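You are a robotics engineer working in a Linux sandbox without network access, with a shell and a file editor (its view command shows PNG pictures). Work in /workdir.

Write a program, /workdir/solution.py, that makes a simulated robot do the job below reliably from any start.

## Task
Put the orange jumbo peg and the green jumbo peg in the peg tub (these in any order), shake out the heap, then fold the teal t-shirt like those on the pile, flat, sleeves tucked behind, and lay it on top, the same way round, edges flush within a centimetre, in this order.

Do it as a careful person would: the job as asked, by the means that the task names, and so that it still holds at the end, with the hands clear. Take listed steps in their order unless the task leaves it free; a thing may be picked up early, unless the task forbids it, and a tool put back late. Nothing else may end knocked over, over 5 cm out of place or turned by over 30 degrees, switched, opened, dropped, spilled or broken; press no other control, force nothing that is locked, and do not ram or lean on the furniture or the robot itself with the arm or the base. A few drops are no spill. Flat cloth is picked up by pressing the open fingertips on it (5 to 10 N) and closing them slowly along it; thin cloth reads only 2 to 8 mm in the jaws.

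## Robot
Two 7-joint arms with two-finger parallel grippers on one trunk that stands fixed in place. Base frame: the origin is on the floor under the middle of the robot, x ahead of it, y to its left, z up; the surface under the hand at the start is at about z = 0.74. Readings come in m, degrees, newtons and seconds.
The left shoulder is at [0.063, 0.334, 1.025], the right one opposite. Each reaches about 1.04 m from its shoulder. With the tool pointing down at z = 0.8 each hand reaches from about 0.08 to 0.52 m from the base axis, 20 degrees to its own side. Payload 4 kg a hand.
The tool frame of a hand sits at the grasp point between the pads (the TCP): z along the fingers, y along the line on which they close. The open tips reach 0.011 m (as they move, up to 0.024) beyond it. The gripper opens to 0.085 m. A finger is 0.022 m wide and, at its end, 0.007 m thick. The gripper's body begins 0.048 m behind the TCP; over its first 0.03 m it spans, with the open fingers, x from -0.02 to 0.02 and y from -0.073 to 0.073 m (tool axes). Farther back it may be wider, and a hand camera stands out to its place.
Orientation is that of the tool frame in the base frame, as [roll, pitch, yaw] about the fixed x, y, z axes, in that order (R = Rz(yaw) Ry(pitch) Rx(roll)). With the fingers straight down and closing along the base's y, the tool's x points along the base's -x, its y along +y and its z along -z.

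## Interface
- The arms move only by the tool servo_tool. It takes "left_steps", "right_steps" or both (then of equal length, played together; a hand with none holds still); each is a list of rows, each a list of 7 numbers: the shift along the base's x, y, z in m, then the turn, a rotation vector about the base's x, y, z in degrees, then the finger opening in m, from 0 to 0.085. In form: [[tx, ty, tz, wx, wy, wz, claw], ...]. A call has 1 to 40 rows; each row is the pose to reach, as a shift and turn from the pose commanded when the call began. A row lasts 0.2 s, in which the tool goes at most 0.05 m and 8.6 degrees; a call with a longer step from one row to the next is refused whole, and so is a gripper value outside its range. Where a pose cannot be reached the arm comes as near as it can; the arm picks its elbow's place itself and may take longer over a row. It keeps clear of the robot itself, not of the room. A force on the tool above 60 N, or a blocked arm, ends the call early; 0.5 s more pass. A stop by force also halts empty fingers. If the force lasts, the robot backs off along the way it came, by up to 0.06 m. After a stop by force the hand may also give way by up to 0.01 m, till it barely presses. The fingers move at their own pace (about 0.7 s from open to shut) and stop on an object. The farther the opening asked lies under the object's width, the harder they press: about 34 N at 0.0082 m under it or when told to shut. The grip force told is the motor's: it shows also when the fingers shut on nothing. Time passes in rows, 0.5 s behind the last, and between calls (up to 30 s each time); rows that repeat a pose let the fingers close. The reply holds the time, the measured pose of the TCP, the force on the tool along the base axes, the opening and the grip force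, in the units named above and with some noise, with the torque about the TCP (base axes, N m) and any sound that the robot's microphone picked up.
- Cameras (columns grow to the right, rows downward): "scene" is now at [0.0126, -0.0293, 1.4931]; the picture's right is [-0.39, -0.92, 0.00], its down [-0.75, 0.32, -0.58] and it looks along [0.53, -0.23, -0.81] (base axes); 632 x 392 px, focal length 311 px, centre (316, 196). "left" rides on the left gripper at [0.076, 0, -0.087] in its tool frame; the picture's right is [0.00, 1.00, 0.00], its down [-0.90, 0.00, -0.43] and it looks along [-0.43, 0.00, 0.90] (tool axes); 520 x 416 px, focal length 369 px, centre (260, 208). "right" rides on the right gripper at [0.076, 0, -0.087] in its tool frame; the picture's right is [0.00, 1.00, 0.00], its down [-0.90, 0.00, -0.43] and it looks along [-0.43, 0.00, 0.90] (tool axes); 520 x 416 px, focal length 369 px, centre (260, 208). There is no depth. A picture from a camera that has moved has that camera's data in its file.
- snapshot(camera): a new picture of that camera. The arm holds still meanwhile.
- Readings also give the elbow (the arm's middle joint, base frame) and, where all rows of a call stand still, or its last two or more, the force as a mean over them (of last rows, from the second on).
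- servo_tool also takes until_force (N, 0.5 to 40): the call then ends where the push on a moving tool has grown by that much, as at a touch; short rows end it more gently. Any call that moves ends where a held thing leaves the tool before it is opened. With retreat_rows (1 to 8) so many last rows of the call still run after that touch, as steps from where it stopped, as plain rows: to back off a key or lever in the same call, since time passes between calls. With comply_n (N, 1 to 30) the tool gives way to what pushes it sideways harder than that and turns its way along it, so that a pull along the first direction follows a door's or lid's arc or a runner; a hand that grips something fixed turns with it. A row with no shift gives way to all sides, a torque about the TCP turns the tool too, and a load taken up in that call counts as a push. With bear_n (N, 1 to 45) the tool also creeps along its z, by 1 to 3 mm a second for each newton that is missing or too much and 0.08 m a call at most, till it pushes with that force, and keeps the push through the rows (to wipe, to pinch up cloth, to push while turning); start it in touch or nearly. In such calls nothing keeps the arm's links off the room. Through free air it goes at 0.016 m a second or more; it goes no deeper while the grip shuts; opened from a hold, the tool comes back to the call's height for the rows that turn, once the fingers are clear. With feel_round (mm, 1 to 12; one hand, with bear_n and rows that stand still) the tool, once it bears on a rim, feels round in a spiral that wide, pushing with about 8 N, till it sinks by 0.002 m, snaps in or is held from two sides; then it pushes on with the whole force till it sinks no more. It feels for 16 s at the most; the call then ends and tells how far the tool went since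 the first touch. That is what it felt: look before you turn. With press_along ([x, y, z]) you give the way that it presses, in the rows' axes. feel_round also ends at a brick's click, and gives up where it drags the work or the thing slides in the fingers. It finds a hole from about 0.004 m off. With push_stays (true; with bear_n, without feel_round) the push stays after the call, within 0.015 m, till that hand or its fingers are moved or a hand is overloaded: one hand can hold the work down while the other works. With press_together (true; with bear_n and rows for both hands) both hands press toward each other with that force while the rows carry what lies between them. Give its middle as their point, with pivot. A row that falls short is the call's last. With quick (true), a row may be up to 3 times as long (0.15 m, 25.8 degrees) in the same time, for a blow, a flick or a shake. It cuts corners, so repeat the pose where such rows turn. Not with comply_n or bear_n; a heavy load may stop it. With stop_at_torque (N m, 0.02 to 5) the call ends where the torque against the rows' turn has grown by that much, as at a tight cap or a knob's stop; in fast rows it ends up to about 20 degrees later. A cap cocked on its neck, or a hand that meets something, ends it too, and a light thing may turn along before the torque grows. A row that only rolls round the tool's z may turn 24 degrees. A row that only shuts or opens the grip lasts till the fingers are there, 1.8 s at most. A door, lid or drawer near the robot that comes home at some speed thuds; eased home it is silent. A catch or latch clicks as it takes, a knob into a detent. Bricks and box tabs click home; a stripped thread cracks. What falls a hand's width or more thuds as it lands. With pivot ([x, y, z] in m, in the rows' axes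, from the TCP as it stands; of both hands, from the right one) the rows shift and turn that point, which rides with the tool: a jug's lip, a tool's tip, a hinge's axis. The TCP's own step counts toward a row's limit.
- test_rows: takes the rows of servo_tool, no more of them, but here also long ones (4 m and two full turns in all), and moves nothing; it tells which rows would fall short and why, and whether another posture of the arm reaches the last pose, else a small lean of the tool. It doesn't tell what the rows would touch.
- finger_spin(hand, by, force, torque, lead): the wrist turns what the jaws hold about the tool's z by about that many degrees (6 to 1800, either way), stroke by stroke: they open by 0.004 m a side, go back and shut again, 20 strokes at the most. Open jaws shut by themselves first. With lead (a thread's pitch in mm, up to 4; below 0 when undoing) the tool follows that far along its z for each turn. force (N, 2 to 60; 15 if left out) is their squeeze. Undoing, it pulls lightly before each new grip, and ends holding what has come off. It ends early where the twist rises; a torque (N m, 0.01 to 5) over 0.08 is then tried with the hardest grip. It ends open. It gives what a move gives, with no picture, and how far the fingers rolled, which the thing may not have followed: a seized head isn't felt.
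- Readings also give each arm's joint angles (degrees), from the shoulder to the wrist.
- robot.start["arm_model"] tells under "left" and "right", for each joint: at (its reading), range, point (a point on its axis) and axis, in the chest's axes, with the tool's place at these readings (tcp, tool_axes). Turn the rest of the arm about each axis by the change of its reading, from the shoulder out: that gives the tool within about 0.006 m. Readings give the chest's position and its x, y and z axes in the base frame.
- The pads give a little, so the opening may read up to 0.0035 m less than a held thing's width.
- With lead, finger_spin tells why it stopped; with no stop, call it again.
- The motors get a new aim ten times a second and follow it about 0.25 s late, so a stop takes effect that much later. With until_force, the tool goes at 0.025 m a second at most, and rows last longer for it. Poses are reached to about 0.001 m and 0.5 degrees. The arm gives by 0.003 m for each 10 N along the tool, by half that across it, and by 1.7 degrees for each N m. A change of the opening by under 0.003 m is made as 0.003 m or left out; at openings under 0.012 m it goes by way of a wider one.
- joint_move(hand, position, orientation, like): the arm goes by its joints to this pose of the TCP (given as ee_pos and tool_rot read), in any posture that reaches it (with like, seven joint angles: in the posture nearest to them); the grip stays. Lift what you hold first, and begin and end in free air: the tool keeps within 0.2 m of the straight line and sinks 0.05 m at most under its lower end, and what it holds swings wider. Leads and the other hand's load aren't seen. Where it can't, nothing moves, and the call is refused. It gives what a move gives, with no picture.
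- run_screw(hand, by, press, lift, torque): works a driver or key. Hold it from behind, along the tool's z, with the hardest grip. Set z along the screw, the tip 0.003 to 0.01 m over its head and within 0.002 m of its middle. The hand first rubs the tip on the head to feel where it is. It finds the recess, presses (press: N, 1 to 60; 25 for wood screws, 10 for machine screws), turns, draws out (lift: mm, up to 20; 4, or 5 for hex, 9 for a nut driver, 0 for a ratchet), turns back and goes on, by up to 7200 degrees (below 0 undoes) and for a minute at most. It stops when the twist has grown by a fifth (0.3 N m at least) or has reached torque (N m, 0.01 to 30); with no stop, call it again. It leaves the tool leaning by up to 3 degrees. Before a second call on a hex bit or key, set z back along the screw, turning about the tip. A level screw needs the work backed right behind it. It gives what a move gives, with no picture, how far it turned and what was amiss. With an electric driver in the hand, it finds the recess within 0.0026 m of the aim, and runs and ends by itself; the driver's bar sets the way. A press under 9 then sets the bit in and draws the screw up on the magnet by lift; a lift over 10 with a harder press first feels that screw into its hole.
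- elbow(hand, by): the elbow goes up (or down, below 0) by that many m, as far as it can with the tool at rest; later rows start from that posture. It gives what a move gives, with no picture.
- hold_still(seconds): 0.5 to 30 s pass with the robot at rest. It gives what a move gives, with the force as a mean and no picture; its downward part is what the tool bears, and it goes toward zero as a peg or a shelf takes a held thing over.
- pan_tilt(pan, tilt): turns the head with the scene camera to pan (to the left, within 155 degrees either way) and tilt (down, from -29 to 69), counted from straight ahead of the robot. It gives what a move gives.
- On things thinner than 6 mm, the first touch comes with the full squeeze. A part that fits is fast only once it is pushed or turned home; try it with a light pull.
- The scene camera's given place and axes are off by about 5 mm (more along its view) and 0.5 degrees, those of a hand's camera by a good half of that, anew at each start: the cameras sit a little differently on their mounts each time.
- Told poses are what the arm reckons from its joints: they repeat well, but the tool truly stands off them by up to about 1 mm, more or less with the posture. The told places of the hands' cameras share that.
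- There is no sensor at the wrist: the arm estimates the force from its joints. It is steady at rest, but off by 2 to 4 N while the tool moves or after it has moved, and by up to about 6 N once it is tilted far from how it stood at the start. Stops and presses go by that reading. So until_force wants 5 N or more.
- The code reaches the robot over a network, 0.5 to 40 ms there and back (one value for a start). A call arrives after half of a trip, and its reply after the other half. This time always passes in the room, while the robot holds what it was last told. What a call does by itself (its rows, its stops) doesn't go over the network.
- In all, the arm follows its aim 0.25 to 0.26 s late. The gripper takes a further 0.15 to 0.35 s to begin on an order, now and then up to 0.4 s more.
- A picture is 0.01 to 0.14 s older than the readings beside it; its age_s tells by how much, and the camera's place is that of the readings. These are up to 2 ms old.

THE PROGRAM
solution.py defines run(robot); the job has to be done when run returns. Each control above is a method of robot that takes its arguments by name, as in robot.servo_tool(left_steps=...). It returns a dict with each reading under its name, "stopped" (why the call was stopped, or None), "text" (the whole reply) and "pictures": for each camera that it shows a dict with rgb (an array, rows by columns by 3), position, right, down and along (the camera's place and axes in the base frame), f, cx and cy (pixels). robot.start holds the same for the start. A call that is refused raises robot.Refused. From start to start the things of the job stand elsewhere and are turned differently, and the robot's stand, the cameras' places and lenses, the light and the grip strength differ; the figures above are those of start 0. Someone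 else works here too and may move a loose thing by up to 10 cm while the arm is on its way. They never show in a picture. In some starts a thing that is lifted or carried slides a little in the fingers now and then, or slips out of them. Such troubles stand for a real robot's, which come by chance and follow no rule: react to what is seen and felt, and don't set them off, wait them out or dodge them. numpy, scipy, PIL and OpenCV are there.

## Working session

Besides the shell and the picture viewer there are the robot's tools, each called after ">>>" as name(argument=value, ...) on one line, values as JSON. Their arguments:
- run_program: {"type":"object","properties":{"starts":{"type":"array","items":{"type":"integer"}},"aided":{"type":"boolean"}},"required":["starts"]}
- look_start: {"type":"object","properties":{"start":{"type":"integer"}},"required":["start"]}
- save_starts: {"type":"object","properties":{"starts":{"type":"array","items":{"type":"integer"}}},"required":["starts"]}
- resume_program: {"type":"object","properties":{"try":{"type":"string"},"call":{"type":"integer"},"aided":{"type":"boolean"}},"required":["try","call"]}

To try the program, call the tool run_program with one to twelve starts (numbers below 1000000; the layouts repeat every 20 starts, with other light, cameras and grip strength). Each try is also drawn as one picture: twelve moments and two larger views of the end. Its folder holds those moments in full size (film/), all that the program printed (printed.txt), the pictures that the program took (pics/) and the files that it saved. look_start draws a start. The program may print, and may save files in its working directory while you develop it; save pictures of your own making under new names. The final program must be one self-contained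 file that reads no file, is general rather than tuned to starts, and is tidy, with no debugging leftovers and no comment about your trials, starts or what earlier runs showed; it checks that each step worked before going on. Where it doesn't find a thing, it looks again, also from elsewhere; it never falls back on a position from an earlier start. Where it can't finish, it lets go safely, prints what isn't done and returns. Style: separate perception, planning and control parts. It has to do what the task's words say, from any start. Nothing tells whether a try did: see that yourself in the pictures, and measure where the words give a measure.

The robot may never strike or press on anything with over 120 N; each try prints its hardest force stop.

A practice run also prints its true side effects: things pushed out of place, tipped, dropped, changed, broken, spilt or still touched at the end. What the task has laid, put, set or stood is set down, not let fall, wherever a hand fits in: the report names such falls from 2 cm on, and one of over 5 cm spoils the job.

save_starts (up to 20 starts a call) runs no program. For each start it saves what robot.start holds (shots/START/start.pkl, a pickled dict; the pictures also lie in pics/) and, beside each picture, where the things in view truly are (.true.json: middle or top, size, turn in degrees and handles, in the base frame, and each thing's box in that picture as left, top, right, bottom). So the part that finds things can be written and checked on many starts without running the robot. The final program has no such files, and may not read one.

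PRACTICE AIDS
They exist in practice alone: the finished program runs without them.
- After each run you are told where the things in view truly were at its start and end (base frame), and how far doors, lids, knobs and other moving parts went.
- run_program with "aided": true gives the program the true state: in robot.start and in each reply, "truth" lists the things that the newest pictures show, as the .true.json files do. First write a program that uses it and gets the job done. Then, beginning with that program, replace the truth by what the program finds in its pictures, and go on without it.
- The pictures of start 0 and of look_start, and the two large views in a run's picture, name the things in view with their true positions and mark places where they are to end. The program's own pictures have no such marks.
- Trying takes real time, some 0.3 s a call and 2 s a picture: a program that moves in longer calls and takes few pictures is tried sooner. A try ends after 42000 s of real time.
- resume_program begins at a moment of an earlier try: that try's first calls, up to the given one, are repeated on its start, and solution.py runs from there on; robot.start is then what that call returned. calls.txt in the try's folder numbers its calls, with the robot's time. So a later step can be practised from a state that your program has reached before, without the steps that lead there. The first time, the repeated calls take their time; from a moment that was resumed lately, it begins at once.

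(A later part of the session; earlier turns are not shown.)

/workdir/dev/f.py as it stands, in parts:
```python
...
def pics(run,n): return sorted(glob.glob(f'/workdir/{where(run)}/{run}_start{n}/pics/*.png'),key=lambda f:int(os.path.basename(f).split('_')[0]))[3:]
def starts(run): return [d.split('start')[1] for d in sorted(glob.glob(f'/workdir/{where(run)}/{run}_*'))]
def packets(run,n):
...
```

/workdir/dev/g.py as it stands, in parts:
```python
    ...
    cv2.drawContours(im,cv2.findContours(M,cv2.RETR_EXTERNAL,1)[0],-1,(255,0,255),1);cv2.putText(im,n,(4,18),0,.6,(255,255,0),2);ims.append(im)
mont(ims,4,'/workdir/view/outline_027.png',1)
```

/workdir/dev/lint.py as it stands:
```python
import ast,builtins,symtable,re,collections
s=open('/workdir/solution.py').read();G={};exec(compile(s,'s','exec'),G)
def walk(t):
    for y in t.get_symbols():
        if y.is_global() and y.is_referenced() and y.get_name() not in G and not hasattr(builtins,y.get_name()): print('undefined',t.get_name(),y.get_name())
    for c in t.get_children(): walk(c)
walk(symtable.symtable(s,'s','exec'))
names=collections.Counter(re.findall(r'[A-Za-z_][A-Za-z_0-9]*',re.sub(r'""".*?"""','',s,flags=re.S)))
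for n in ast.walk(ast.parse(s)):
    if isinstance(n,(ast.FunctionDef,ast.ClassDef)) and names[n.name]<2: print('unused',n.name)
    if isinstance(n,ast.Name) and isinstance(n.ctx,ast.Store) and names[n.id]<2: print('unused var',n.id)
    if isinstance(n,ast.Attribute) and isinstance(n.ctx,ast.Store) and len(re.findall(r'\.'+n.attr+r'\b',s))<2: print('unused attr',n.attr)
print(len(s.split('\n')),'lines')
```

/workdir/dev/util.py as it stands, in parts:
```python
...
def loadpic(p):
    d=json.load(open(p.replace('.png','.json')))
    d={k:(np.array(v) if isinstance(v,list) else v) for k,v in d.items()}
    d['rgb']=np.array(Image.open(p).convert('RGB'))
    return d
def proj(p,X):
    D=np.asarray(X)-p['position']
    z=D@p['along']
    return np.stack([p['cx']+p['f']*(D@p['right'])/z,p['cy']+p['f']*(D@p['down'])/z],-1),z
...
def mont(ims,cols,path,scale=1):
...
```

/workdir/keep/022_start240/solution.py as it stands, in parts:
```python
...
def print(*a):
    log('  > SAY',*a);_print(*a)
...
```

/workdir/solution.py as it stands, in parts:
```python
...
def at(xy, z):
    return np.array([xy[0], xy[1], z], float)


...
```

>>> run_program(starts=[524,525,526,527,528,529,530,531,532,533,534,538])

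```text
start 524: the program ran to its end; ended at 1244 s after 443 calls; force stops 0; side effects: none; picture: runs/028_start524/film.png
truly, at the start (base frame, m): jumbo peg middle [0.54, -0.23, 0.756], turned -79.0 degrees; peg tub top [0.641, -0.22, 0.752], turned -84.0 degrees; jumbo peg middle [0.482, -0.236, 0.756], turned -90.0 degrees; teal t-shirt middle [0.551, 0.053, 0.772], its own corners (two of the hem, then the upper outer ends) [[0.555, -0.026, 0.741], [0.546, 0.046, 0.741], [0.649, 0.103, 0.741], [0.474, -0.002, 0.741]], the middle of its top edge [0.573, 0.137, 0.745], 20% lying open; folded pink t-shirt middle [0.447, 0.332, 0.771], turned -89.0 degrees; small wooden board middle [0.581, -0.226, 0.744], turned -84.0 degrees; folded yellow t-shirt middle [0.455, 0.334, 0.75], turned -91.0 degrees; peg tub middle [0.641, -0.22, 0.77], turned -84.0 degrees
truly, at the end (base frame, m): jumbo peg middle [0.621, -0.223, 0.76], turned -84.0 degrees; peg tub top [0.642, -0.22, 0.752], turned -84.0 degrees; jumbo peg middle [0.664, -0.221, 0.76], turned -85.0 degrees; teal t-shirt middle [0.447, 0.327, 0.794], its own corners (two of the hem, then the upper outer ends) [[0.517, 0.333, 0.791], [0.523, 0.283, 0.79], [0.477, 0.278, 0.798], [0.497, 0.382, 0.797]], the middle of its top edge [0.544, 0.337, 0.792], 27% lying open; folded pink t-shirt middle [0.447, 0.332, 0.771], turned -89.0 degrees; folded yellow t-shirt middle [0.455, 0.334, 0.75], turned -91.0 degrees
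folding the shirt: it doesn't lie neatly on the pile
Done: the pegs are in the tub and the t-shirt lies folded on the pile.

start 525: the program ran to its end; ended at 1047 s after 384 calls; force stops 0; side effects: none; picture: runs/028_start525/film.png
truly, at the start (base frame, m): jumbo peg middle [0.542, -0.339, 0.756], turned -91.0 degrees; peg tub top [0.643, -0.349, 0.752], turned -96.0 degrees; jumbo peg middle [0.484, -0.333, 0.756], turned -102.0 degrees; teal t-shirt middle [0.551, -0.047, 0.772], its own corners (two of the hem, then the upper outer ends) [[0.555, -0.126, 0.741], [0.546, -0.054, 0.741], [0.649, 0.003, 0.741], [0.474, -0.102, 0.741]], the middle of its top edge [0.573, 0.037, 0.745], 20% lying open; folded pink t-shirt middle [0.456, 0.208, 0.771], turned -90.0 degrees; small wooden board middle [0.583, -0.343, 0.744], turned -96.0 degrees; peg tub middle [0.643, -0.349, 0.77], turned -96.0 degrees; folded yellow t-shirt middle [0.464, 0.209, 0.75], turned -91.0 degrees
truly, at the end (base frame, m): jumbo peg middle [0.617, -0.341, 0.76], turned -99.0 degrees; peg tub top [0.643, -0.345, 0.752], turned -99.0 degrees; jumbo peg middle [0.66, -0.348, 0.76], turned -99.0 degrees; teal t-shirt middle [0.456, 0.208, 0.795], its own corners (two of the hem, then the upper outer ends) [[0.528, 0.252, 0.791], [0.53, 0.185, 0.79], [0.506, 0.123, 0.787], [0.486, 0.265, 0.799]], the middle of its top edge [0.574, 0.201, 0.78], 29% lying open; folded pink t-shirt middle [0.456, 0.208, 0.771], turned -90.0 degrees; small wooden board middle [0.583, -0.335, 0.744], turned -100.0 degrees; folded yellow t-shirt middle [0.464, 0.209, 0.75], turned -91.0 degrees
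folding the shirt: it doesn't lie neatly on the pile
Done: the pegs are in the tub and the t-shirt lies folded on the pile.

start 526: the program ran to its end; ended at 595 s after 215 calls; force stops 0; side effects: none; picture: runs/028_start526/film.png
truly, at the start (base frame, m): jumbo peg middle [0.463, -0.515, 0.756], turned -88.0 degrees; peg tub top [0.565, -0.521, 0.752], turned -93.0 degrees; jumbo peg middle [0.405, -0.512, 0.756], turned -99.0 degrees; teal t-shirt middle [0.497, -0.15, 0.775], its own corners (two of the hem, then the upper outer ends) [[0.453, -0.143, 0.741], [0.503, -0.123, 0.742], [0.613, -0.141, 0.741], [0.457, -0.208, 0.741]], the middle of its top edge [0.527, -0.151, 0.796], 18% lying open; folded pink t-shirt middle [0.397, 0.131, 0.771], turned -89.0 degrees; folded yellow t-shirt middle [0.405, 0.133, 0.75], turned -91.0 degrees; small wooden board middle [0.505, -0.518, 0.744], turned -93.0 degrees; peg tub middle [0.565, -0.521, 0.77], turned -93.0 degrees
truly, at the end (base frame, m): jumbo peg middle [0.542, -0.525, 0.76], turned -93.0 degrees; peg tub top [0.565, -0.521, 0.752], turned -93.0 degrees; jumbo peg middle [0.584, -0.528, 0.76], turned -93.0 degrees; teal t-shirt middle [0.389, 0.134, 0.796], its own corners (two of the hem, then the upper outer ends) [[0.456, 0.15, 0.795], [0.452, 0.1, 0.791], [0.44, 0.066, 0.798], [0.401, 0.204, 0.798]], the middle of its top edge [0.494, 0.142, 0.785], 27% lying open; small wooden board middle [0.505, -0.518, 0.744], turned -93.0 degrees; peg tub middle [0.565, -0.521, 0.77], turned -93.0 degrees; leaflet middle [0.744, 0.682, 1.193], turned -90.0 degrees
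Done: the pegs are in the tub and the t-shirt lies folded on the pile.

start 527: the program ran to its end; ended at 531 s after 200 calls; force stops 0; side effects: none; picture: runs/028_start527/film.png
truly, at the start (base frame, m): jumbo peg middle [0.475, -0.486, 0.756], turned -70.0 degrees; peg tub top [0.573, -0.459, 0.752], turned -75.0 degrees; jumbo peg middle [0.419, -0.502, 0.756], turned -81.0 degrees; teal t-shirt middle [0.519, -0.103, 0.772], its own corners (two of the hem, then the upper outer ends) [[0.515, -0.024, 0.741], [0.524, -0.096, 0.741], [0.421, -0.152, 0.741], [0.596, -0.048, 0.741]], the middle of its top edge [0.497, -0.187, 0.745], 21% lying open; small wooden board middle [0.515, -0.475, 0.744], turned -75.0 degrees; peg tub middle [0.573, -0.459, 0.77], turned -75.0 degrees; folded pink t-shirt middle [0.397, 0.182, 0.771], turned -89.0 degrees; folded yellow t-shirt middle [0.405, 0.184, 0.75], turned -91.0 degrees
truly, at the end (base frame, m): jumbo peg middle [0.556, -0.469, 0.76], turned -74.0 degrees; peg tub top [0.574, -0.459, 0.752], turned -75.0 degrees; jumbo peg middle [0.596, -0.458, 0.76], turned -76.0 degrees; teal t-shirt middle [0.394, 0.179, 0.795], its own corners (two of the hem, then the upper outer ends) [[0.47, 0.219, 0.791], [0.47, 0.157, 0.79], [0.434, 0.131, 0.798], [0.441, 0.229, 0.801]], the middle of its top edge [0.498, 0.198, 0.783], 27% lying open; small wooden board middle [0.515, -0.475, 0.744], turned -75.0 degrees; peg tub middle [0.574, -0.459, 0.77], turned -75.0 degrees; folded pink t-shirt middle [0.397, 0.182, 0.771], turned -89.0 degrees; folded yellow t-shirt middle [0.405, 0.184, 0.75], turned -91.0 degrees
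Done: the pegs are in the tub and the t-shirt lies folded on the pile.

start 528: the program ran to its end; ended at 531 s after 200 calls; force stops 0; side effects: none; picture: runs/028_start528/film.png
truly, at the start (base frame, m): jumbo peg middle [0.47, -0.33, 0.756], turned -65.0 degrees; peg tub top [0.565, -0.294, 0.752], turned -70.0 degrees; jumbo peg middle [0.415, -0.35, 0.756], turned -76.0 degrees; teal t-shirt middle [0.523, 0.001, 0.775], its own corners (two of the hem, then the upper outer ends) [[0.567, -0.007, 0.741], [0.517, -0.026, 0.742], [0.407, -0.009, 0.741], [0.563, 0.058, 0.741]], the middle of its top edge [0.494, 0.001, 0.796], 18% lying open; small wooden board middle [0.509, -0.315, 0.744], turned -70.0 degrees; peg tub middle [0.565, -0.294, 0.77], turned -70.0 degrees; folded pink t-shirt middle [0.397, 0.282, 0.771], turned -89.0 degrees; folded yellow t-shirt middle [0.405, 0.284, 0.75], turned -91.0 degrees
truly, at the end (base frame, m): jumbo peg middle [0.543, -0.306, 0.76], turned -70.0 degrees; peg tub top [0.565, -0.294, 0.752], turned -70.0 degrees; jumbo peg middle [0.583, -0.29, 0.76], turned -69.0 degrees; teal t-shirt middle [0.394, 0.278, 0.795], its own corners (two of the hem, then the upper outer ends) [[0.47, 0.329, 0.789], [0.462, 0.254, 0.789], [0.467, 0.217, 0.79], [0.431, 0.334, 0.8]], the middle of its top edge [0.49, 0.267, 0.797], 29% lying open; folded pink t-shirt middle [0.397, 0.282, 0.771], turned -89.0 degrees; folded yellow t-shirt middle [0.405, 0.284, 0.75], turned -91.0 degrees; small wooden board middle [0.509, -0.315, 0.744], turned -70.0 degrees; peg tub middle [0.565, -0.294, 0.77], turned -70.0 degrees
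Done: the pegs are in the tub and the t-shirt lies folded on the pile.

start 529: the program ran to its end; ended at 560 s after 210 calls; force stops 0; side effects: none; picture: runs/028_start529/film.png
truly, at the start (base frame, m): jumbo peg middle [0.469, -0.33, 0.756], turned -87.0 degrees; peg tub top [0.571, -0.334, 0.752], turned -92.0 degrees; jumbo peg middle [0.411, -0.328, 0.756], turned -98.0 degrees; teal t-shirt middle [0.519, -0.003, 0.772], its own corners (two of the hem, then the upper outer ends) [[0.515, 0.076, 0.741], [0.524, 0.004, 0.741], [0.421, -0.052, 0.741], [0.596, 0.052, 0.741]], the middle of its top edge [0.497, -0.087, 0.745], 21% lying open; folded pink t-shirt middle [0.402, 0.247, 0.771], turned -89.0 degrees; peg tub middle [0.571, -0.334, 0.77], turned -92.0 degrees; small wooden board middle [0.511, -0.332, 0.744], turned -92.0 degrees; folded yellow t-shirt middle [0.41, 0.249, 0.75], turned -90.0 degrees
truly, at the end (base frame, m): jumbo peg middle [0.548, -0.33, 0.76], turned -91.0 degrees; peg tub top [0.571, -0.334, 0.752], turned -92.0 degrees; jumbo peg middle [0.59, -0.332, 0.76], turned -92.0 degrees; teal t-shirt middle [0.398, 0.248, 0.795], its own corners (two of the hem, then the upper outer ends) [[0.472, 0.275, 0.79], [0.479, 0.212, 0.791], [0.439, 0.208, 0.797], [0.464, 0.29, 0.792]], the middle of its top edge [0.503, 0.232, 0.783], 28% lying open; folded pink t-shirt middle [0.402, 0.247, 0.771], turned -89.0 degrees; small wooden board middle [0.511, -0.332, 0.744], turned -92.0 degrees; folded yellow t-shirt middle [0.41, 0.249, 0.75], turned -90.0 degrees; peg tub middle [0.571, -0.334, 0.77], turned -92.0 degrees
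orange peg: it isn't in the fingers
Done: the pegs are in the tub and the t-shirt lies folded on the pile.

start 530: the program ran to its end; ended at 3915 s after 1407 calls; force stops 0; side effects: none; picture: runs/028_start530/film.png
truly, at the start (base frame, m): jumbo peg middle [0.624, -0.429, 0.756], turned -76.0 degrees; peg tub top [0.725, -0.413, 0.752], turned -81.0 degrees; jumbo peg middle [0.566, -0.437, 0.756], turned -87.0 degrees; teal t-shirt middle [0.651, -0.047, 0.772], its own corners (two of the hem, then the upper outer ends) [[0.655, -0.126, 0.741], [0.646, -0.054, 0.741], [0.749, 0.002, 0.741], [0.574, -0.102, 0.741]], the middle of its top edge [0.673, 0.037, 0.745], 20% lying open; folded pink t-shirt middle [0.549, 0.176, 0.771], turned -85.0 degrees; folded yellow t-shirt middle [0.559, 0.181, 0.75], turned -87.0 degrees; small wooden board middle [0.665, -0.422, 0.744], turned -81.0 degrees; peg tub middle [0.725, -0.413, 0.77], turned -81.0 degrees
truly, at the end (base frame, m): jumbo peg middle [0.705, -0.418, 0.76], turned -82.0 degrees; peg tub top [0.726, -0.413, 0.752], turned -81.0 degrees; jumbo peg middle [0.749, -0.412, 0.76], turned -83.0 degrees; teal t-shirt middle [0.549, 0.177, 0.795], its own corners (two of the hem, then the upper outer ends) [[0.623, 0.209, 0.789], [0.622, 0.152, 0.792], [0.581, 0.089, 0.79], [0.573, 0.238, 0.791]], the middle of its top edge [0.664, 0.196, 0.779], 28% lying open
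folding the shirt: the sides aren't folded in evenly
folding the shirt: it doesn't lie neatly on the pile
folding the shirt: it doesn't lie neatly on the pile
folding the shirt: the sides aren't folded in evenly
folding the shirt: it doesn't lie neatly on the pile
folding the shirt: it doesn't lie neatly on the pile
spreading the shirt: the left hand doesn't hold the shirt
Done: the pegs are in the tub and the t-shirt lies folded on the pile.

start 531: the program ran to its end; ended at 1611 s after 595 calls; force stops 0; side effects: none; picture: runs/028_start531/film.png
truly, at the start (base frame, m): jumbo peg middle [0.595, -0.28, 0.756], turned -78.0 degrees; peg tub top [0.697, -0.268, 0.752], turned -83.0 degrees; jumbo peg middle [0.523, -0.269, 0.756], turned -54.0 degrees; teal t-shirt middle [0.597, 0.05, 0.775], its own corners (two of the hem, then the upper outer ends) [[0.553, 0.057, 0.741], [0.603, 0.077, 0.742], [0.713, 0.059, 0.741], [0.557, -0.008, 0.741]], the middle of its top edge [0.627, 0.049, 0.796], 18% lying open; small wooden board middle [0.637, -0.275, 0.744], turned -83.0 degrees; peg tub middle [0.697, -0.268, 0.77], turned -83.0 degrees; folded pink t-shirt middle [0.512, 0.329, 0.771], turned -84.0 degrees; folded yellow t-shirt middle [0.522, 0.336, 0.75], turned -85.0 degrees
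truly, at the end (base frame, m): jumbo peg middle [0.677, -0.275, 0.76], turned -84.0 degrees; peg tub top [0.698, -0.268, 0.752], turned -83.0 degrees; jumbo peg middle [0.72, -0.27, 0.76], turned -84.0 degrees; teal t-shirt middle [0.507, 0.328, 0.795], its own corners (two of the hem, then the upper outer ends) [[0.566, 0.353, 0.791], [0.576, 0.311, 0.789], [0.589, 0.254, 0.786], [0.541, 0.382, 0.8]], the middle of its top edge [0.609, 0.362, 0.783], 27% lying open; folded pink t-shirt middle [0.512, 0.329, 0.771], turned -84.0 degrees; folded yellow t-shirt middle [0.522, 0.336, 0.75], turned -85.0 degrees
folding the shirt: it doesn't lie neatly on the pile
folding the shirt: it doesn't lie neatly on the pile
Done: the pegs are in the tub and the t-shirt lies folded on the pile.

start 532: the program ran to its end; ended at 1765 s after 627 calls; force stops 0; side effects: none; picture: runs/028_start532/film.png
truly, at the start (base frame, m): jumbo peg middle [0.526, -0.516, 0.756], turned -76.0 degrees; peg tub top [0.627, -0.501, 0.752], turned -81.0 degrees; jumbo peg middle [0.469, -0.525, 0.756], turned -87.0 degrees; teal t-shirt middle [0.569, -0.153, 0.772], its own corners (two of the hem, then the upper outer ends) [[0.565, -0.074, 0.741], [0.574, -0.146, 0.741], [0.471, -0.202, 0.741], [0.646, -0.098, 0.741]], the middle of its top edge [0.547, -0.237, 0.745], 21% lying open; folded pink t-shirt middle [0.455, 0.124, 0.771], turned -89.0 degrees; folded yellow t-shirt middle [0.463, 0.126, 0.75], turned -91.0 degrees; small wooden board middle [0.568, -0.51, 0.744], turned -81.0 degrees; peg tub middle [0.627, -0.501, 0.77], turned -81.0 degrees
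truly, at the end (base frame, m): jumbo peg middle [0.611, -0.502, 0.76], turned -85.0 degrees; peg tub top [0.627, -0.501, 0.752], turned -81.0 degrees; jumbo peg middle [0.652, -0.496, 0.76], turned -83.0 degrees; teal t-shirt middle [0.447, 0.127, 0.796], its own corners (two of the hem, then the upper outer ends) [[0.51, 0.132, 0.788], [0.514, 0.105, 0.787], [0.504, 0.047, 0.791], [0.498, 0.19, 0.794]], the middle of its top edge [0.564, 0.144, 0.783], 27% lying open; small wooden board middle [0.568, -0.51, 0.744], turned -81.0 degrees; peg tub middle [0.627, -0.501, 0.77], turned -81.0 degrees
orange peg: a finger met something
folding the shirt: it doesn't lie neatly on the pile
folding the shirt: it doesn't lie neatly on the pile
spreading the shirt: the right hand doesn't hold the shirt
spreading the shirt: the right hand doesn't hold the shirt
Done: the pegs are in the tub and the t-shirt lies folded on the pile.

start 533: the program ran to its end; ended at 1005 s after 368 calls; force stops 0; side effects: none; picture: runs/028_start533/film.png
truly, at the start (base frame, m): jumbo peg middle [0.617, -0.307, 0.756], turned -93.0 degrees; peg tub top [0.718, -0.321, 0.752], turned -98.0 degrees; jumbo peg middle [0.56, -0.298, 0.756], turned -104.0 degrees; teal t-shirt middle [0.673, 0.051, 0.775], its own corners (two of the hem, then the upper outer ends) [[0.717, 0.043, 0.741], [0.667, 0.024, 0.742], [0.557, 0.041, 0.741], [0.713, 0.108, 0.741]], the middle of its top edge [0.644, 0.051, 0.796], 18% lying open; small wooden board middle [0.658, -0.313, 0.744], turned -98.0 degrees; peg tub middle [0.718, -0.321, 0.77], turned -98.0 degrees; folded pink t-shirt middle [0.578, 0.317, 0.771], turned -88.0 degrees; folded yellow t-shirt middle [0.587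, 0.32, 0.75], turned -90.0 degrees
truly, at the end (base frame, m): jumbo peg middle [0.696, -0.317, 0.76], turned -97.0 degrees; peg tub top [0.719, -0.321, 0.752], turned -98.0 degrees; jumbo peg middle [0.737, -0.322, 0.76], turned -98.0 degrees; teal t-shirt middle [0.577, 0.316, 0.796], its own corners (two of the hem, then the upper outer ends) [[0.647, 0.318, 0.8], [0.643, 0.289, 0.791], [0.649, 0.241, 0.787], [0.627, 0.368, 0.798]], the middle of its top edge [0.678, 0.319, 0.784], 25% lying open; folded pink t-shirt middle [0.578, 0.317, 0.771], turned -88.0 degrees; folded yellow t-shirt middle [0.587, 0.32, 0.75], turned -90.0 degrees
folding the shirt: it doesn't lie neatly on the pile
Done: the pegs are in the tub and the t-shirt lies folded on the pile.

start 534: the program ran to its end; ended at 544 s after 204 calls; force stops 0; side effects: none; picture: runs/028_start534/film.png
truly, at the start (base frame, m): jumbo peg middle [0.618, -0.53, 0.756], turned -76.0 degrees; peg tub top [0.719, -0.515, 0.752], turned -81.0 degrees; jumbo peg middle [0.56, -0.539, 0.756], turned -87.0 degrees; teal t-shirt middle [0.673, -0.149, 0.775], its own corners (two of the hem, then the upper outer ends) [[0.717, -0.157, 0.741], [0.667, -0.176, 0.742], [0.558, -0.159, 0.741], [0.713, -0.092, 0.741]], the middle of its top edge [0.644, -0.149, 0.796], 18% lying open; folded pink t-shirt middle [0.547, 0.132, 0.771], turned -89.0 degrees; folded yellow t-shirt middle [0.555, 0.134, 0.75], turned -91.0 degrees; small wooden board middle [0.659, -0.524, 0.744], turned -81.0 degrees
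truly, at the end (base frame, m): jumbo peg middle [0.695, -0.527, 0.76], turned -80.0 degrees; peg tub top [0.719, -0.515, 0.752], turned -81.0 degrees; jumbo peg middle [0.738, -0.522, 0.76], turned -80.0 degrees; teal t-shirt middle [0.545, 0.134, 0.794], its own corners (two of the hem, then the upper outer ends) [[0.627, 0.165, 0.788], [0.617, 0.118, 0.791], [0.614, 0.077, 0.798], [0.574, 0.185, 0.795]], the middle of its top edge [0.66, 0.127, 0.782], 28% lying open
Done: the pegs are in the tub and the t-shirt lies folded on the pile.

start 538: the program ran to its end; ended at 900 s after 333 calls; force stops 0; side effects: none; picture: runs/028_start538/film.png
truly, at the start (base frame, m): jumbo peg middle [0.53, -0.357, 0.756], turned -87.0 degrees; peg tub top [0.632, -0.361, 0.752], turned -92.0 degrees; jumbo peg middle [0.472, -0.354, 0.756], turned -98.0 degrees; teal t-shirt middle [0.547, -0.05, 0.775], its own corners (two of the hem, then the upper outer ends) [[0.503, -0.043, 0.741], [0.553, -0.023, 0.742], [0.663, -0.04, 0.741], [0.507, -0.108, 0.741]], the middle of its top edge [0.577, -0.05, 0.796], 18% lying open; small wooden board middle [0.572, -0.359, 0.744], turned -92.0 degrees; peg tub middle [0.632, -0.361, 0.77], turned -92.0 degrees; folded pink t-shirt middle [0.447, 0.232, 0.771], turned -89.0 degrees; folded yellow t-shirt middle [0.455, 0.234, 0.75], turned -91.0 degrees
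truly, at the end (base frame, m): jumbo peg middle [0.607, -0.368, 0.76], turned -92.0 degrees; peg tub top [0.632, -0.361, 0.752], turned -92.0 degrees; jumbo peg middle [0.65, -0.362, 0.76], turned -92.0 degrees; teal t-shirt middle [0.447, 0.233, 0.796], its own corners (two of the hem, then the upper outer ends) [[0.517, 0.251, 0.788], [0.512, 0.205, 0.792], [0.506, 0.166, 0.792], [0.507, 0.294, 0.79]], the middle of its top edge [0.559, 0.236, 0.783], 28% lying open; folded pink t-shirt middle [0.447, 0.232, 0.771], turned -89.0 degrees; small wooden board middle [0.572, -0.359, 0.744], turned -92.0 degrees; folded yellow t-shirt middle [0.455, 0.234, 0.75], turned -91.0 degrees; peg tub middle [0.632, -0.361, 0.77], turned -92.0 degrees
folding the shirt: it doesn't lie neatly on the pile
Done: the pegs are in the tub and the t-shirt lies folded on the pile.
```

```bash
cd /workdir; cmp solution.py old/final_c.py && echo same; cd dev; timeout 200 python3 f.py 028; sed -i 's/outline_027.png/outline_028.png/' g.py; timeout 150 python3 g.py 028; timeout 200 python3 h.py 028 | grep -v reg
python3 - <<'EOF'
import numpy as np
D={524:([.544,.337],[.447,.332],-89),525:([.574,.201],[.456,.208],-90),526:([.494,.142],[.397,.131],-89),527:([.498,.198],[.397,.182],-89),528:([.49,.267],[.397,.282],-89),529:([.503,.232],[.402,.247],-89),530:([.664,.196],[.549,.176],-85),531:([.609,.362],[.512,.329],-84),532:([.564,.144],[.455,.124],-89),533:([.678,.319],[.578,.317],-88),534:([.66,.127],[.547,.132],-89),538:([.559,.236],[.447,.232],-89)}
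for n,(k,c,y) in D.items():
    a=np.radians(y+90);d=np.subtract(k,c);print(n,'true collar along/across mm',np.round(1e3*np.array([d@[np.cos(a),np.sin(a)],d@[-np.sin(a),np.cos(a)]])))
EOF
```

```text
same
524 239_       mis 0.0121 off 0.0160 r 0.085 near -3 far -10 right -4 left -4 R [-8 -6 -5 -5 -5 -8 -8 -7] L [-8 -7 -6 -4 -2 -5 -5 -6] [0.448 0.331]
524 489_ FINAL mis 0.0085 off 0.0060 r 0.058 near -3 far -7 right 5 left -3 R [0 0 1 1 4 5 5 4] L [-6 -5 -5 -5 -6 -5 -3 -4] [0.448 0.331]
525 216_       mis 0.0140 off 0.0060 r 0.056 near 1 far -10 right 0 left 14 R [-7 -7 -4 -4 -4 -5 -5 -1] L [16 13 11  9  8  8  8  9] [0.453 0.208]
525 433_ FINAL mis 0.0093 off 0.0080 r 0.060 near -3 far 2 right -3 left 9 R [-5 -4 -4 -4 -4 -3 -3 -5] L [11  9  7  7  6  6  4  4] [0.454 0.208]
526 252_ FINAL mis 0.0075 off 0.0080 r 0.096 near 2 far -1 right -5 left 4 R [-11 -10 -10  -9  -8  -6  -5  -8] L [ 0 -1 -1  2  3  3  4  4] [0.395 0.131]
527 237_ FINAL mis 0.0084 off 0.0160 r 0.067 near -6 far 0 right 2 left 6 R [ 2  1  0 -2 -3 -5 -8 -9] L [-5 -5 -6 -7 -5 -2  1  5] [0.397 0.178]
528 238_ FINAL mis 0.0054 off 0.0180 r 0.037 near -2 far 1 right 4 left 5 R [-3 -1  2  3  4  5  3  2] L [ 5  6  5  5  2  1  0 -1] [0.394 0.279]
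529 247_ FINAL mis 0.0075 off 0.0160 r 0.061 near -1 far -5 right 5 left 3 R [-5 -2 -1 -1  0 -1  0  4] L [-1  0  2  3  2  1  3  4] [0.403 0.249]
530 486_       mis 0.0113 off 0.0160 r 0.045 near -4 far 11 right 2 left 11 R [-13  -8  -4  -2   0   2   2   3] L [ 4  4  4  6  7  9  7 11] [0.552 0.175]
530 774_       mis 0.0091 off 0.0240 r 0.068 near 2 far -2 right 4 left 9 R [-7 -3 -1  2  2  3  4  6] L [ 7  6  6  7  8  9  9 10] [0.553 0.175]
530 1103       mis 0.0118 off 0.0220 r 0.052 near -5 far 8 right 7 left 12 R [7 8 7 5 5 4 4 4] L [-4 -2 -1  1  3  5  6  8] [0.553 0.175]
530 1272       mis 0.0100 off 0.0200 r 0.039 near -4 far 10 right 8 left 10 R [-1  3  5  7  8  7  8 10] L [ 2  4  6  7  9 11 11 10] [0.553 0.175]
530 1468 FINAL mis 0.0070 off 0.0140 r 0.037 near -5 far 5 right -3 left 4 R [-6 -5 -5 -4 -4 -3 -2 -2] L [3 2 2 3 3 5 5 5] [0.553 0.175]
531 244_       mis 0.0085 off 0.0260 r 0.061 near 2 far 5 right 7 left 3 R [ 0  0 -1 -2 -3  8  9 -2] L [-14 -12  -6  -3  -3  -3  -1   6] [0.51  0.325]
531 446_       mis 0.0214 off 0.0280 r 0.053 near 1 far 17 right 21 left 7 R [ 6  7  7  6  8  9 21 23] L [2 3 4 4 5 6 7 7] [0.509 0.325]
531 647_ FINAL mis 0.0082 off 0.0180 r 0.057 near 4 far 3 right -4 left 8 R [-12 -11  -8  -6  -4  -4  -3  -4] L [-1 -4 -4 -4 -4 -5 -7  4] [0.509 0.325]
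532 244_       mis 0.0105 off 0.0100 r 0.073 near -2 far 5 right -6 left 2 R [-17 -15 -13 -12 -12  -7  -5 -11] L [-6 -5 -5 -3 -2 -2 -1  1] [0.453 0.124]
532 416_       mis 0.0101 off 0.0140 r 0.066 near -5 far 6 right -8 left 2 R [-12 -11 -13 -10 -10  -9  -9  -9] L [-14 -11  -7  -4   0   2   1   3] [0.452 0.125]
532 679_ FINAL mis 0.0103 off 0.0120 r 0.079 near 3 far 1 right -8 left -1 R [-11 -10  -9  -7  -8  -9 -11 -14] L [-3 -2 -3 -1 -2 -1 -1  0] [0.453 0.125]
533 243_       mis 0.0135 off 0.0080 r 0.057 near 0 far -5 right -11 left -1 R [-13 -12 -13 -12 -11 -12 -13 -14] L [-8 -6 -5 -6 -5 -6 -5 -2] [0.58  0.318]
533 414_ FINAL mis 0.0079 off 0.0020 r 0.059 near -4 far 3 right -3 left 0 R [-13 -12  -9  -8  -7  -6  -4  -3] L [ 2  1 -2 -2 -1 -2 -3 -3] [0.58  0.318]
534 240_ FINAL mis 0.0078 off 0.0020 r 0.055 near -4 far 3 right 2 left 4 R [-13 -12 -10  -9  -7  -6  -6  -3] L [4 3 0 2 5 5 4 4] [0.547 0.134]
538 236_       mis 0.0110 off 0.0100 r 0.046 near -2 far 4 right 2 left 6 R [-18 -16 -13 -11 -10  -7 -11  -4] L [ 6  6  5  5  2  1 -1 -2] [0.447 0.232]
538 378_ FINAL mis 0.0075 off 0.0000 r 0.037 near -5 far 4 right -3 left 5 R [-9 -8 -5 -5 -4 -1 -3 -4] L [3 2 3 3 4 5 5 6] [0.446 0.233]
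524 outermost near/far/right/left [-3  0  4 -3] mean [-5  2  4 -2]
     R [4 4 4 3 3 4 4 5 3 2] L [-1 -2 -1 -3 -5 -4 -3 -3 -4  2] near [ 1 -3 -4 -5 -7 -8 -7] far [ 9  3 -2 -3  4 -6 10]
525 outermost near/far/right/left [-3 10 -3  9] mean [-4 12 -3  6]
     R [ 0 -3 -1 -2 -2 -3 -4 -4 -4 -5] L [ 16  14  11   8   7   6   6   4   2 -11] near [-3 -5 -4 -3 -5 -5 -4] far [13  8 12 16 15  5 15]
526 outermost near/far/right/left [ 3  6 -5  4] mean [ 1  0 -7  4]
     R [-8 -7 -6 -7 -7 -8 -6 -6 -8 -5] L [5 5 3 2 2 3 3 4 4 5] near [-3 -2  0  1  3  4  3] far [ 13   2   9   1 -10 -11  -4]
527 outermost near/far/right/left [-6  8  2  7] mean [-7  6 -1  0]
     R [10  5  4  2  1 -4 -6 -7 -9 -8] L [ 0 -2 -2 -5 -6 -3  0  3  6 10] near [-4 -6 -7 -8 -8 -7 -8] far [18  0 17  6 -2 -6 11]
528 outermost near/far/right/left [-1  9  4  6] mean [-2  5  3  3]
     R [ 2  3  6  3  5  4  2  4  2 -3] L [ 12   9   9   7   3   2   0   0  -2 -10] near [ 2 -2 -3 -2 -2 -4 -3] far [20  0 -5 -1  8  3 12]
529 outermost near/far/right/left [-1  2  5  4] mean [-1  2  2  4]
     R [ 0  0  1  1  2  1 -1  2  7  3] L [ 5  7  5  4  4  3  2  5  5 -1] near [-1 -2 -2 -1 -1 -2  0] far [17 -5 -4  0 10 -9  3]
530 outermost near/far/right/left [-5 13 -3  5] mean [-5 13 -4  4]
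     R [ -3  -2  -1  -2  -3  -3  -4  -3  -3 -13] L [6 7 5 5 3 3 4 6 3 3] near [-5 -7 -6 -6 -6 -5 -2] far [17 10 11 13 11 11 18]
531 outermost near/far/right/left [ 4 10 -4 10] mean [ 3  6 -5  0]
     R [-5 -6 -5 -5 -5 -4 -5 -4 -3 -5] L [  4   2   0  -3  -5  -4 -11  -4   7  13] near [4 4 4 3 2 2 4] far [ 20   7  20   9  -4 -15   5]
532 outermost near/far/right/left [ 4 10 -8  0] mean [  3   2 -10   0]
     R [ -5  -6  -6  -7  -7  -7  -9 -12 -19 -20] L [ 1  4  2 -1 -1 -2  0 -1 -1  3] near [ 1 -1  1  2  4  5  7] far [-27   1  19  12   3   0   6]
533 outermost near/far/right/left [-3 10 -3  1] mean [-4  7 -6  0]
     R [-8 -9 -5 -7 -6 -6 -6 -4 -2 -4] L [ 5  6  2 -1 -2 -1 -2 -4 -4 -2] near [-4 -3 -3 -5 -4 -4 -2] far [14  9  2  0 11  7  7]
534 outermost near/far/right/left [-4 12  3  5] mean [-5 10 -5  4]
     R [-8 -8 -8 -7 -7 -6 -6 -5  0  4] L [ 9  9  6  5  5  6  5  4  1 -7] near [-4 -6 -6 -5 -3 -4 -4] far [17  5  9 11 13  9  8]
538 outermost near/far/right/left [-5 12 -3  6] mean [-6 14 -3  6]
     R [-3 -4 -3 -2 -2 -1 -3 -4 -6 -5] L [8 7 5 5 3 4 5 7 5 8] near [-3 -6 -5 -6 -6 -7 -9] far [18 14 12 12  9  9 21]
524 pink tip 115 z 0.746 | teal tip 111 z 0.794 | teal-pink -4 mm, higher by 47 | true far edge at start 113, teal beyond it -3
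525 pink tip 109 z 0.765 | teal tip 115 z 0.806 | teal-pink 7 mm, higher by 41 | true far edge at start 117, teal beyond it -1
526 pink tip 118 z 0.737 | teal tip 132 z 0.748 | teal-pink 14 mm, higher by 11 | true far edge at start 116, teal beyond it 16
527 pink tip 117 z 0.742 | teal tip 131 z 0.756 | teal-pink 13 mm, higher by 14 | true far edge at start 114, teal beyond it 16
528 pink tip 114 z 0.750 | teal tip 114 z 0.805 | teal-pink -0 mm, higher by 55 | true far edge at start 117, teal beyond it -3
529 pink tip 124 z 0.729 | teal tip 126 z 0.764 | teal-pink 3 mm, higher by 35 | true far edge at start 114, teal beyond it 13
530 pink tip 115 z 0.751 | teal tip 127 z 0.782 | teal-pink 12 mm, higher by 31 | true far edge at start 111, teal beyond it 16
531 pink tip 108 z 0.780 | teal tip 118 z 0.804 | teal-pink 10 mm, higher by 24 | true far edge at start 118, teal beyond it -0
532 pink tip 107 z 0.772 | teal tip 120 z 0.795 | teal-pink 13 mm, higher by 23 | true far edge at start 117, teal beyond it 3
533 pink tip 110 z 0.765 | teal tip 116 z 0.806 | teal-pink 6 mm, higher by 41 | true far edge at start 112, teal beyond it 4
534 pink tip 99 z 0.802 | teal tip 111 z 0.827 | teal-pink 12 mm, higher by 25 | true far edge at start 114, teal beyond it -3
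538 pink tip 104 z 0.784 | teal tip 113 z 0.822 | teal-pink 9 mm, higher by 38 | true far edge at start 115, teal beyond it -2
524 true collar along/across mm [97.  3.]
525 true collar along/across mm [118.  -7.]
526 true collar along/across mm [97.  9.]
527 true collar along/across mm [101.  14.]
528 true collar along/across mm [ 93. -17.]
529 true collar along/across mm [101. -17.]
530 true collar along/across mm [116.  10.]
531 true collar along/across mm [100.  23.]
532 true collar along/across mm [109.  18.]
533 true collar along/across mm [100.  -1.]
534 true collar along/across mm [113.  -7.]
538 true collar along/across mm [112.   2.]
```

View /workdir/view/a.png

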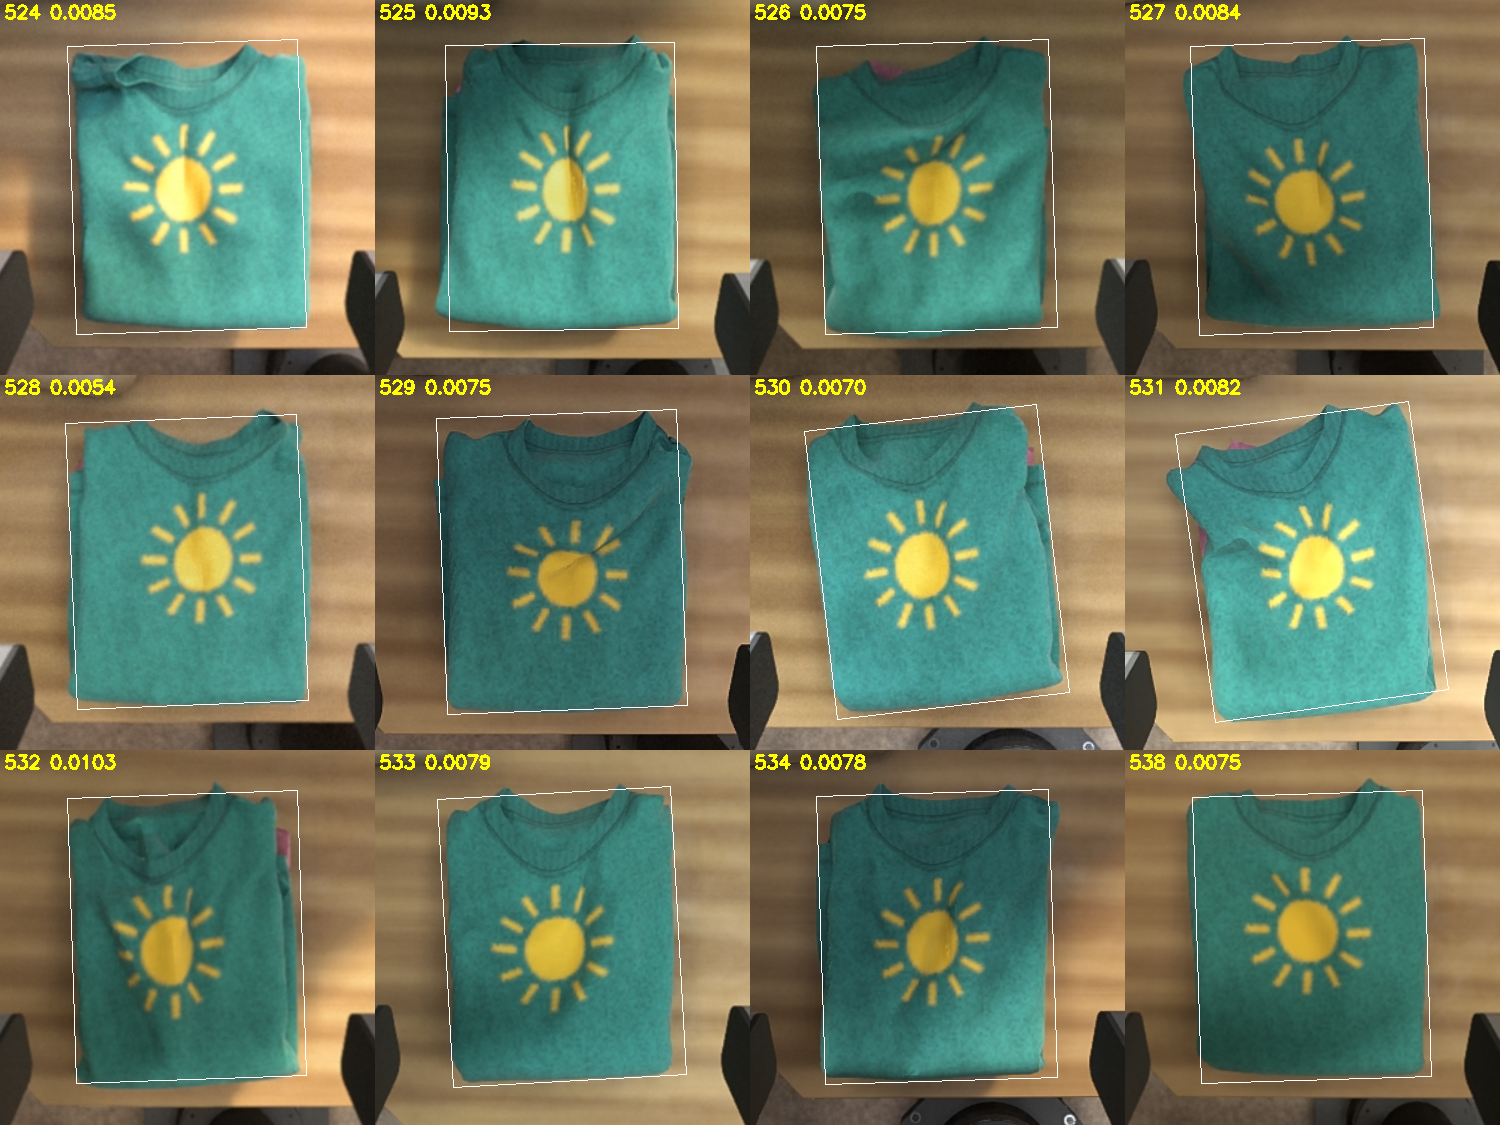

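```bash
cd /workdir/dev; cat > l4.py <<'EOF'
from f import *
ims=[]
for n in starts('028'):
    f,b,k=packets('028',n)[-1];d=loadpic(pics('028',n)[k-1])
    end=np.array(Image.open(glob.glob(f'/workdir/runs/028_start{n}/film/11_*')[0]).convert('RGB'))
    u,v=(proj(d,at(b.centre,.79))[0]/.987).astype(int)
    im=cv2.resize(end[v-55:v+55,u-55:u+55],(360,360),interpolation=cv2.INTER_CUBIC);cv2.putText(im,n,(4,20),0,.7,(255,255,0),2);ims.append(im)
mont(ims,4,'/workdir/view/ends_028.png',1)
ims=[]
for f in pics('028','529')[:15]:
    im=cv2.resize(loadpic(f)['rgb'],(300,230),interpolation=cv2.INTER_AREA);cv2.putText(im,os.path.basename(f)[:5],(2,14),0,.5,(255,255,0),2);ims.append(im)
mont(ims,5,'/workdir/view/pegs_529.png',1)
EOF
python3 l4.py; cd ..; python3 dev/lint.py; grep -n "open(\|imwrite\|pickle\|truth" solution.py; grep -n "#" solution.py | cut -c1-170
```

```text
unused run
1612 lines
35:# ---------------------------------------------------------------- geometry
181:# ---------------------------------------------------------------- perception
183:# hue range in degrees, least saturation, least brightness
188:# A t-shirt's body as (across, along) from the middle of its collar, and the room that its sleeves may take.
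194:# Half of a peg's outline in mm, from its handles to its jaws, and the least match: lying on its side, or on one arm.
676:# ---------------------------------------------------------------- planning
991:# ---------------------------------------------------------------- control
1192:# ---------------------------------------------------------------- the job
1281:    PATIENCE = 27000  # seconds of real time after which the shirt isn't begun anew, so that the job ends in good order
```

View /workdir/view/ends_028.png

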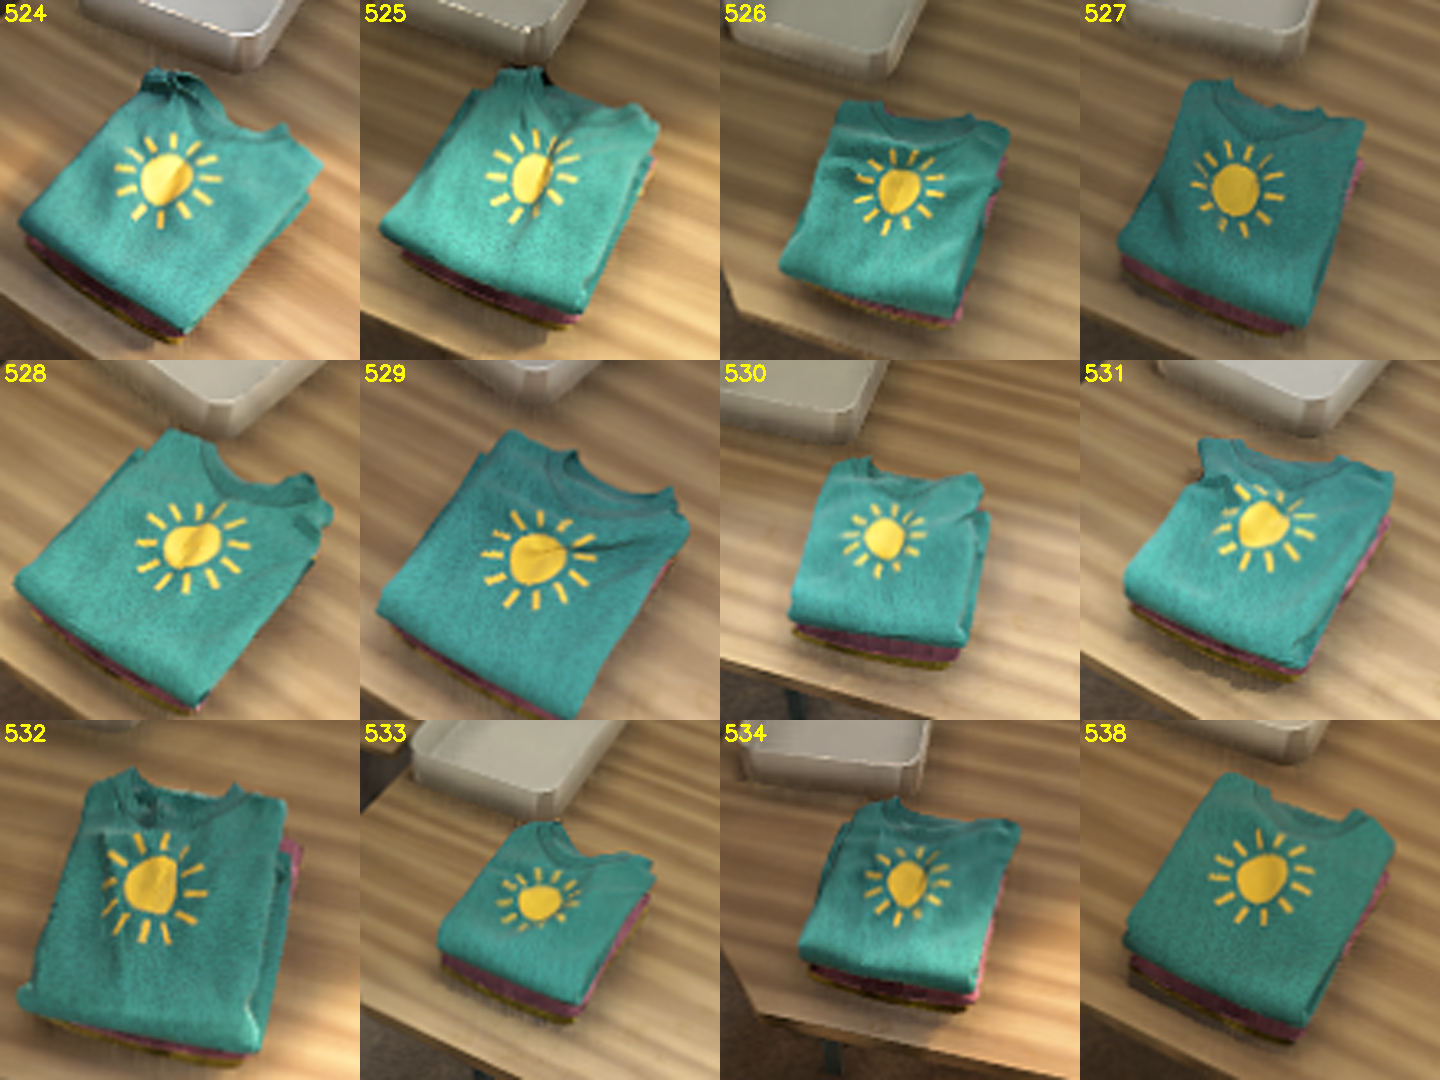

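View /workdir/view/pegs_529.png

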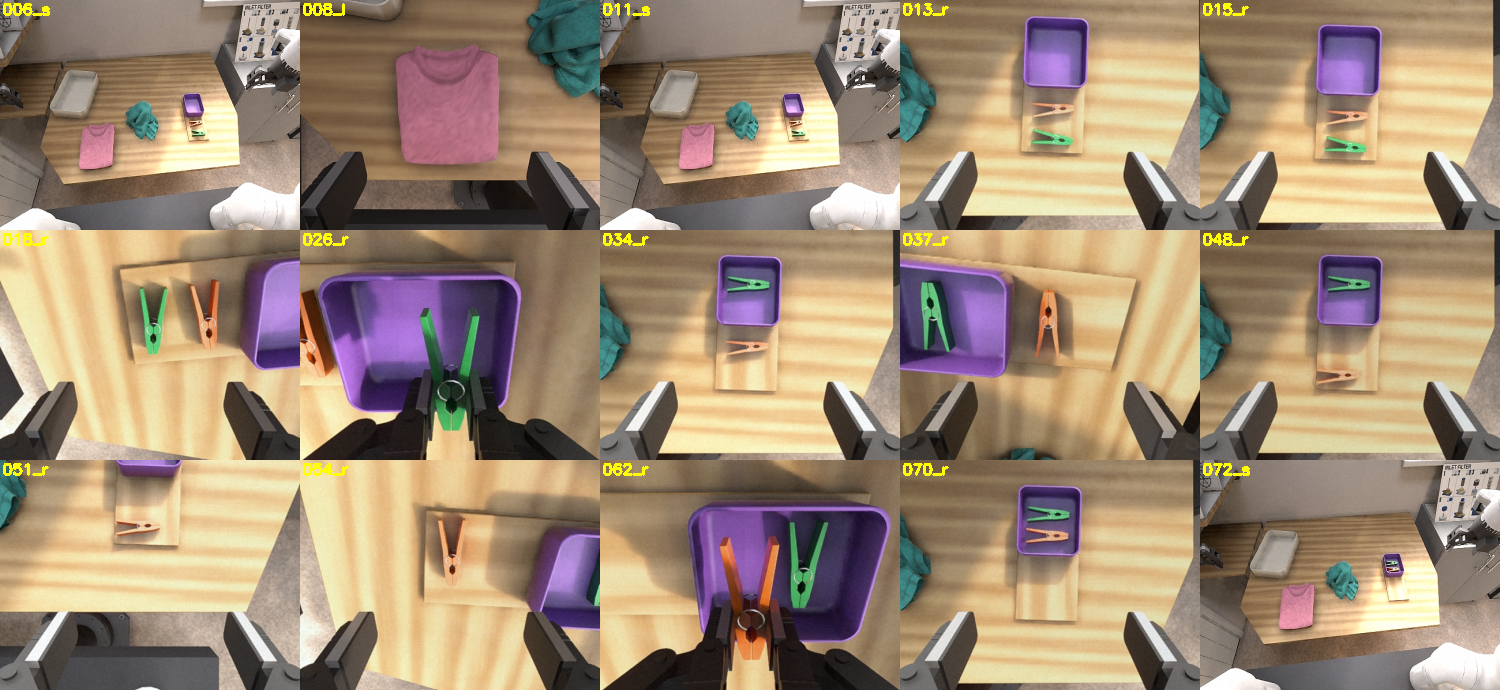

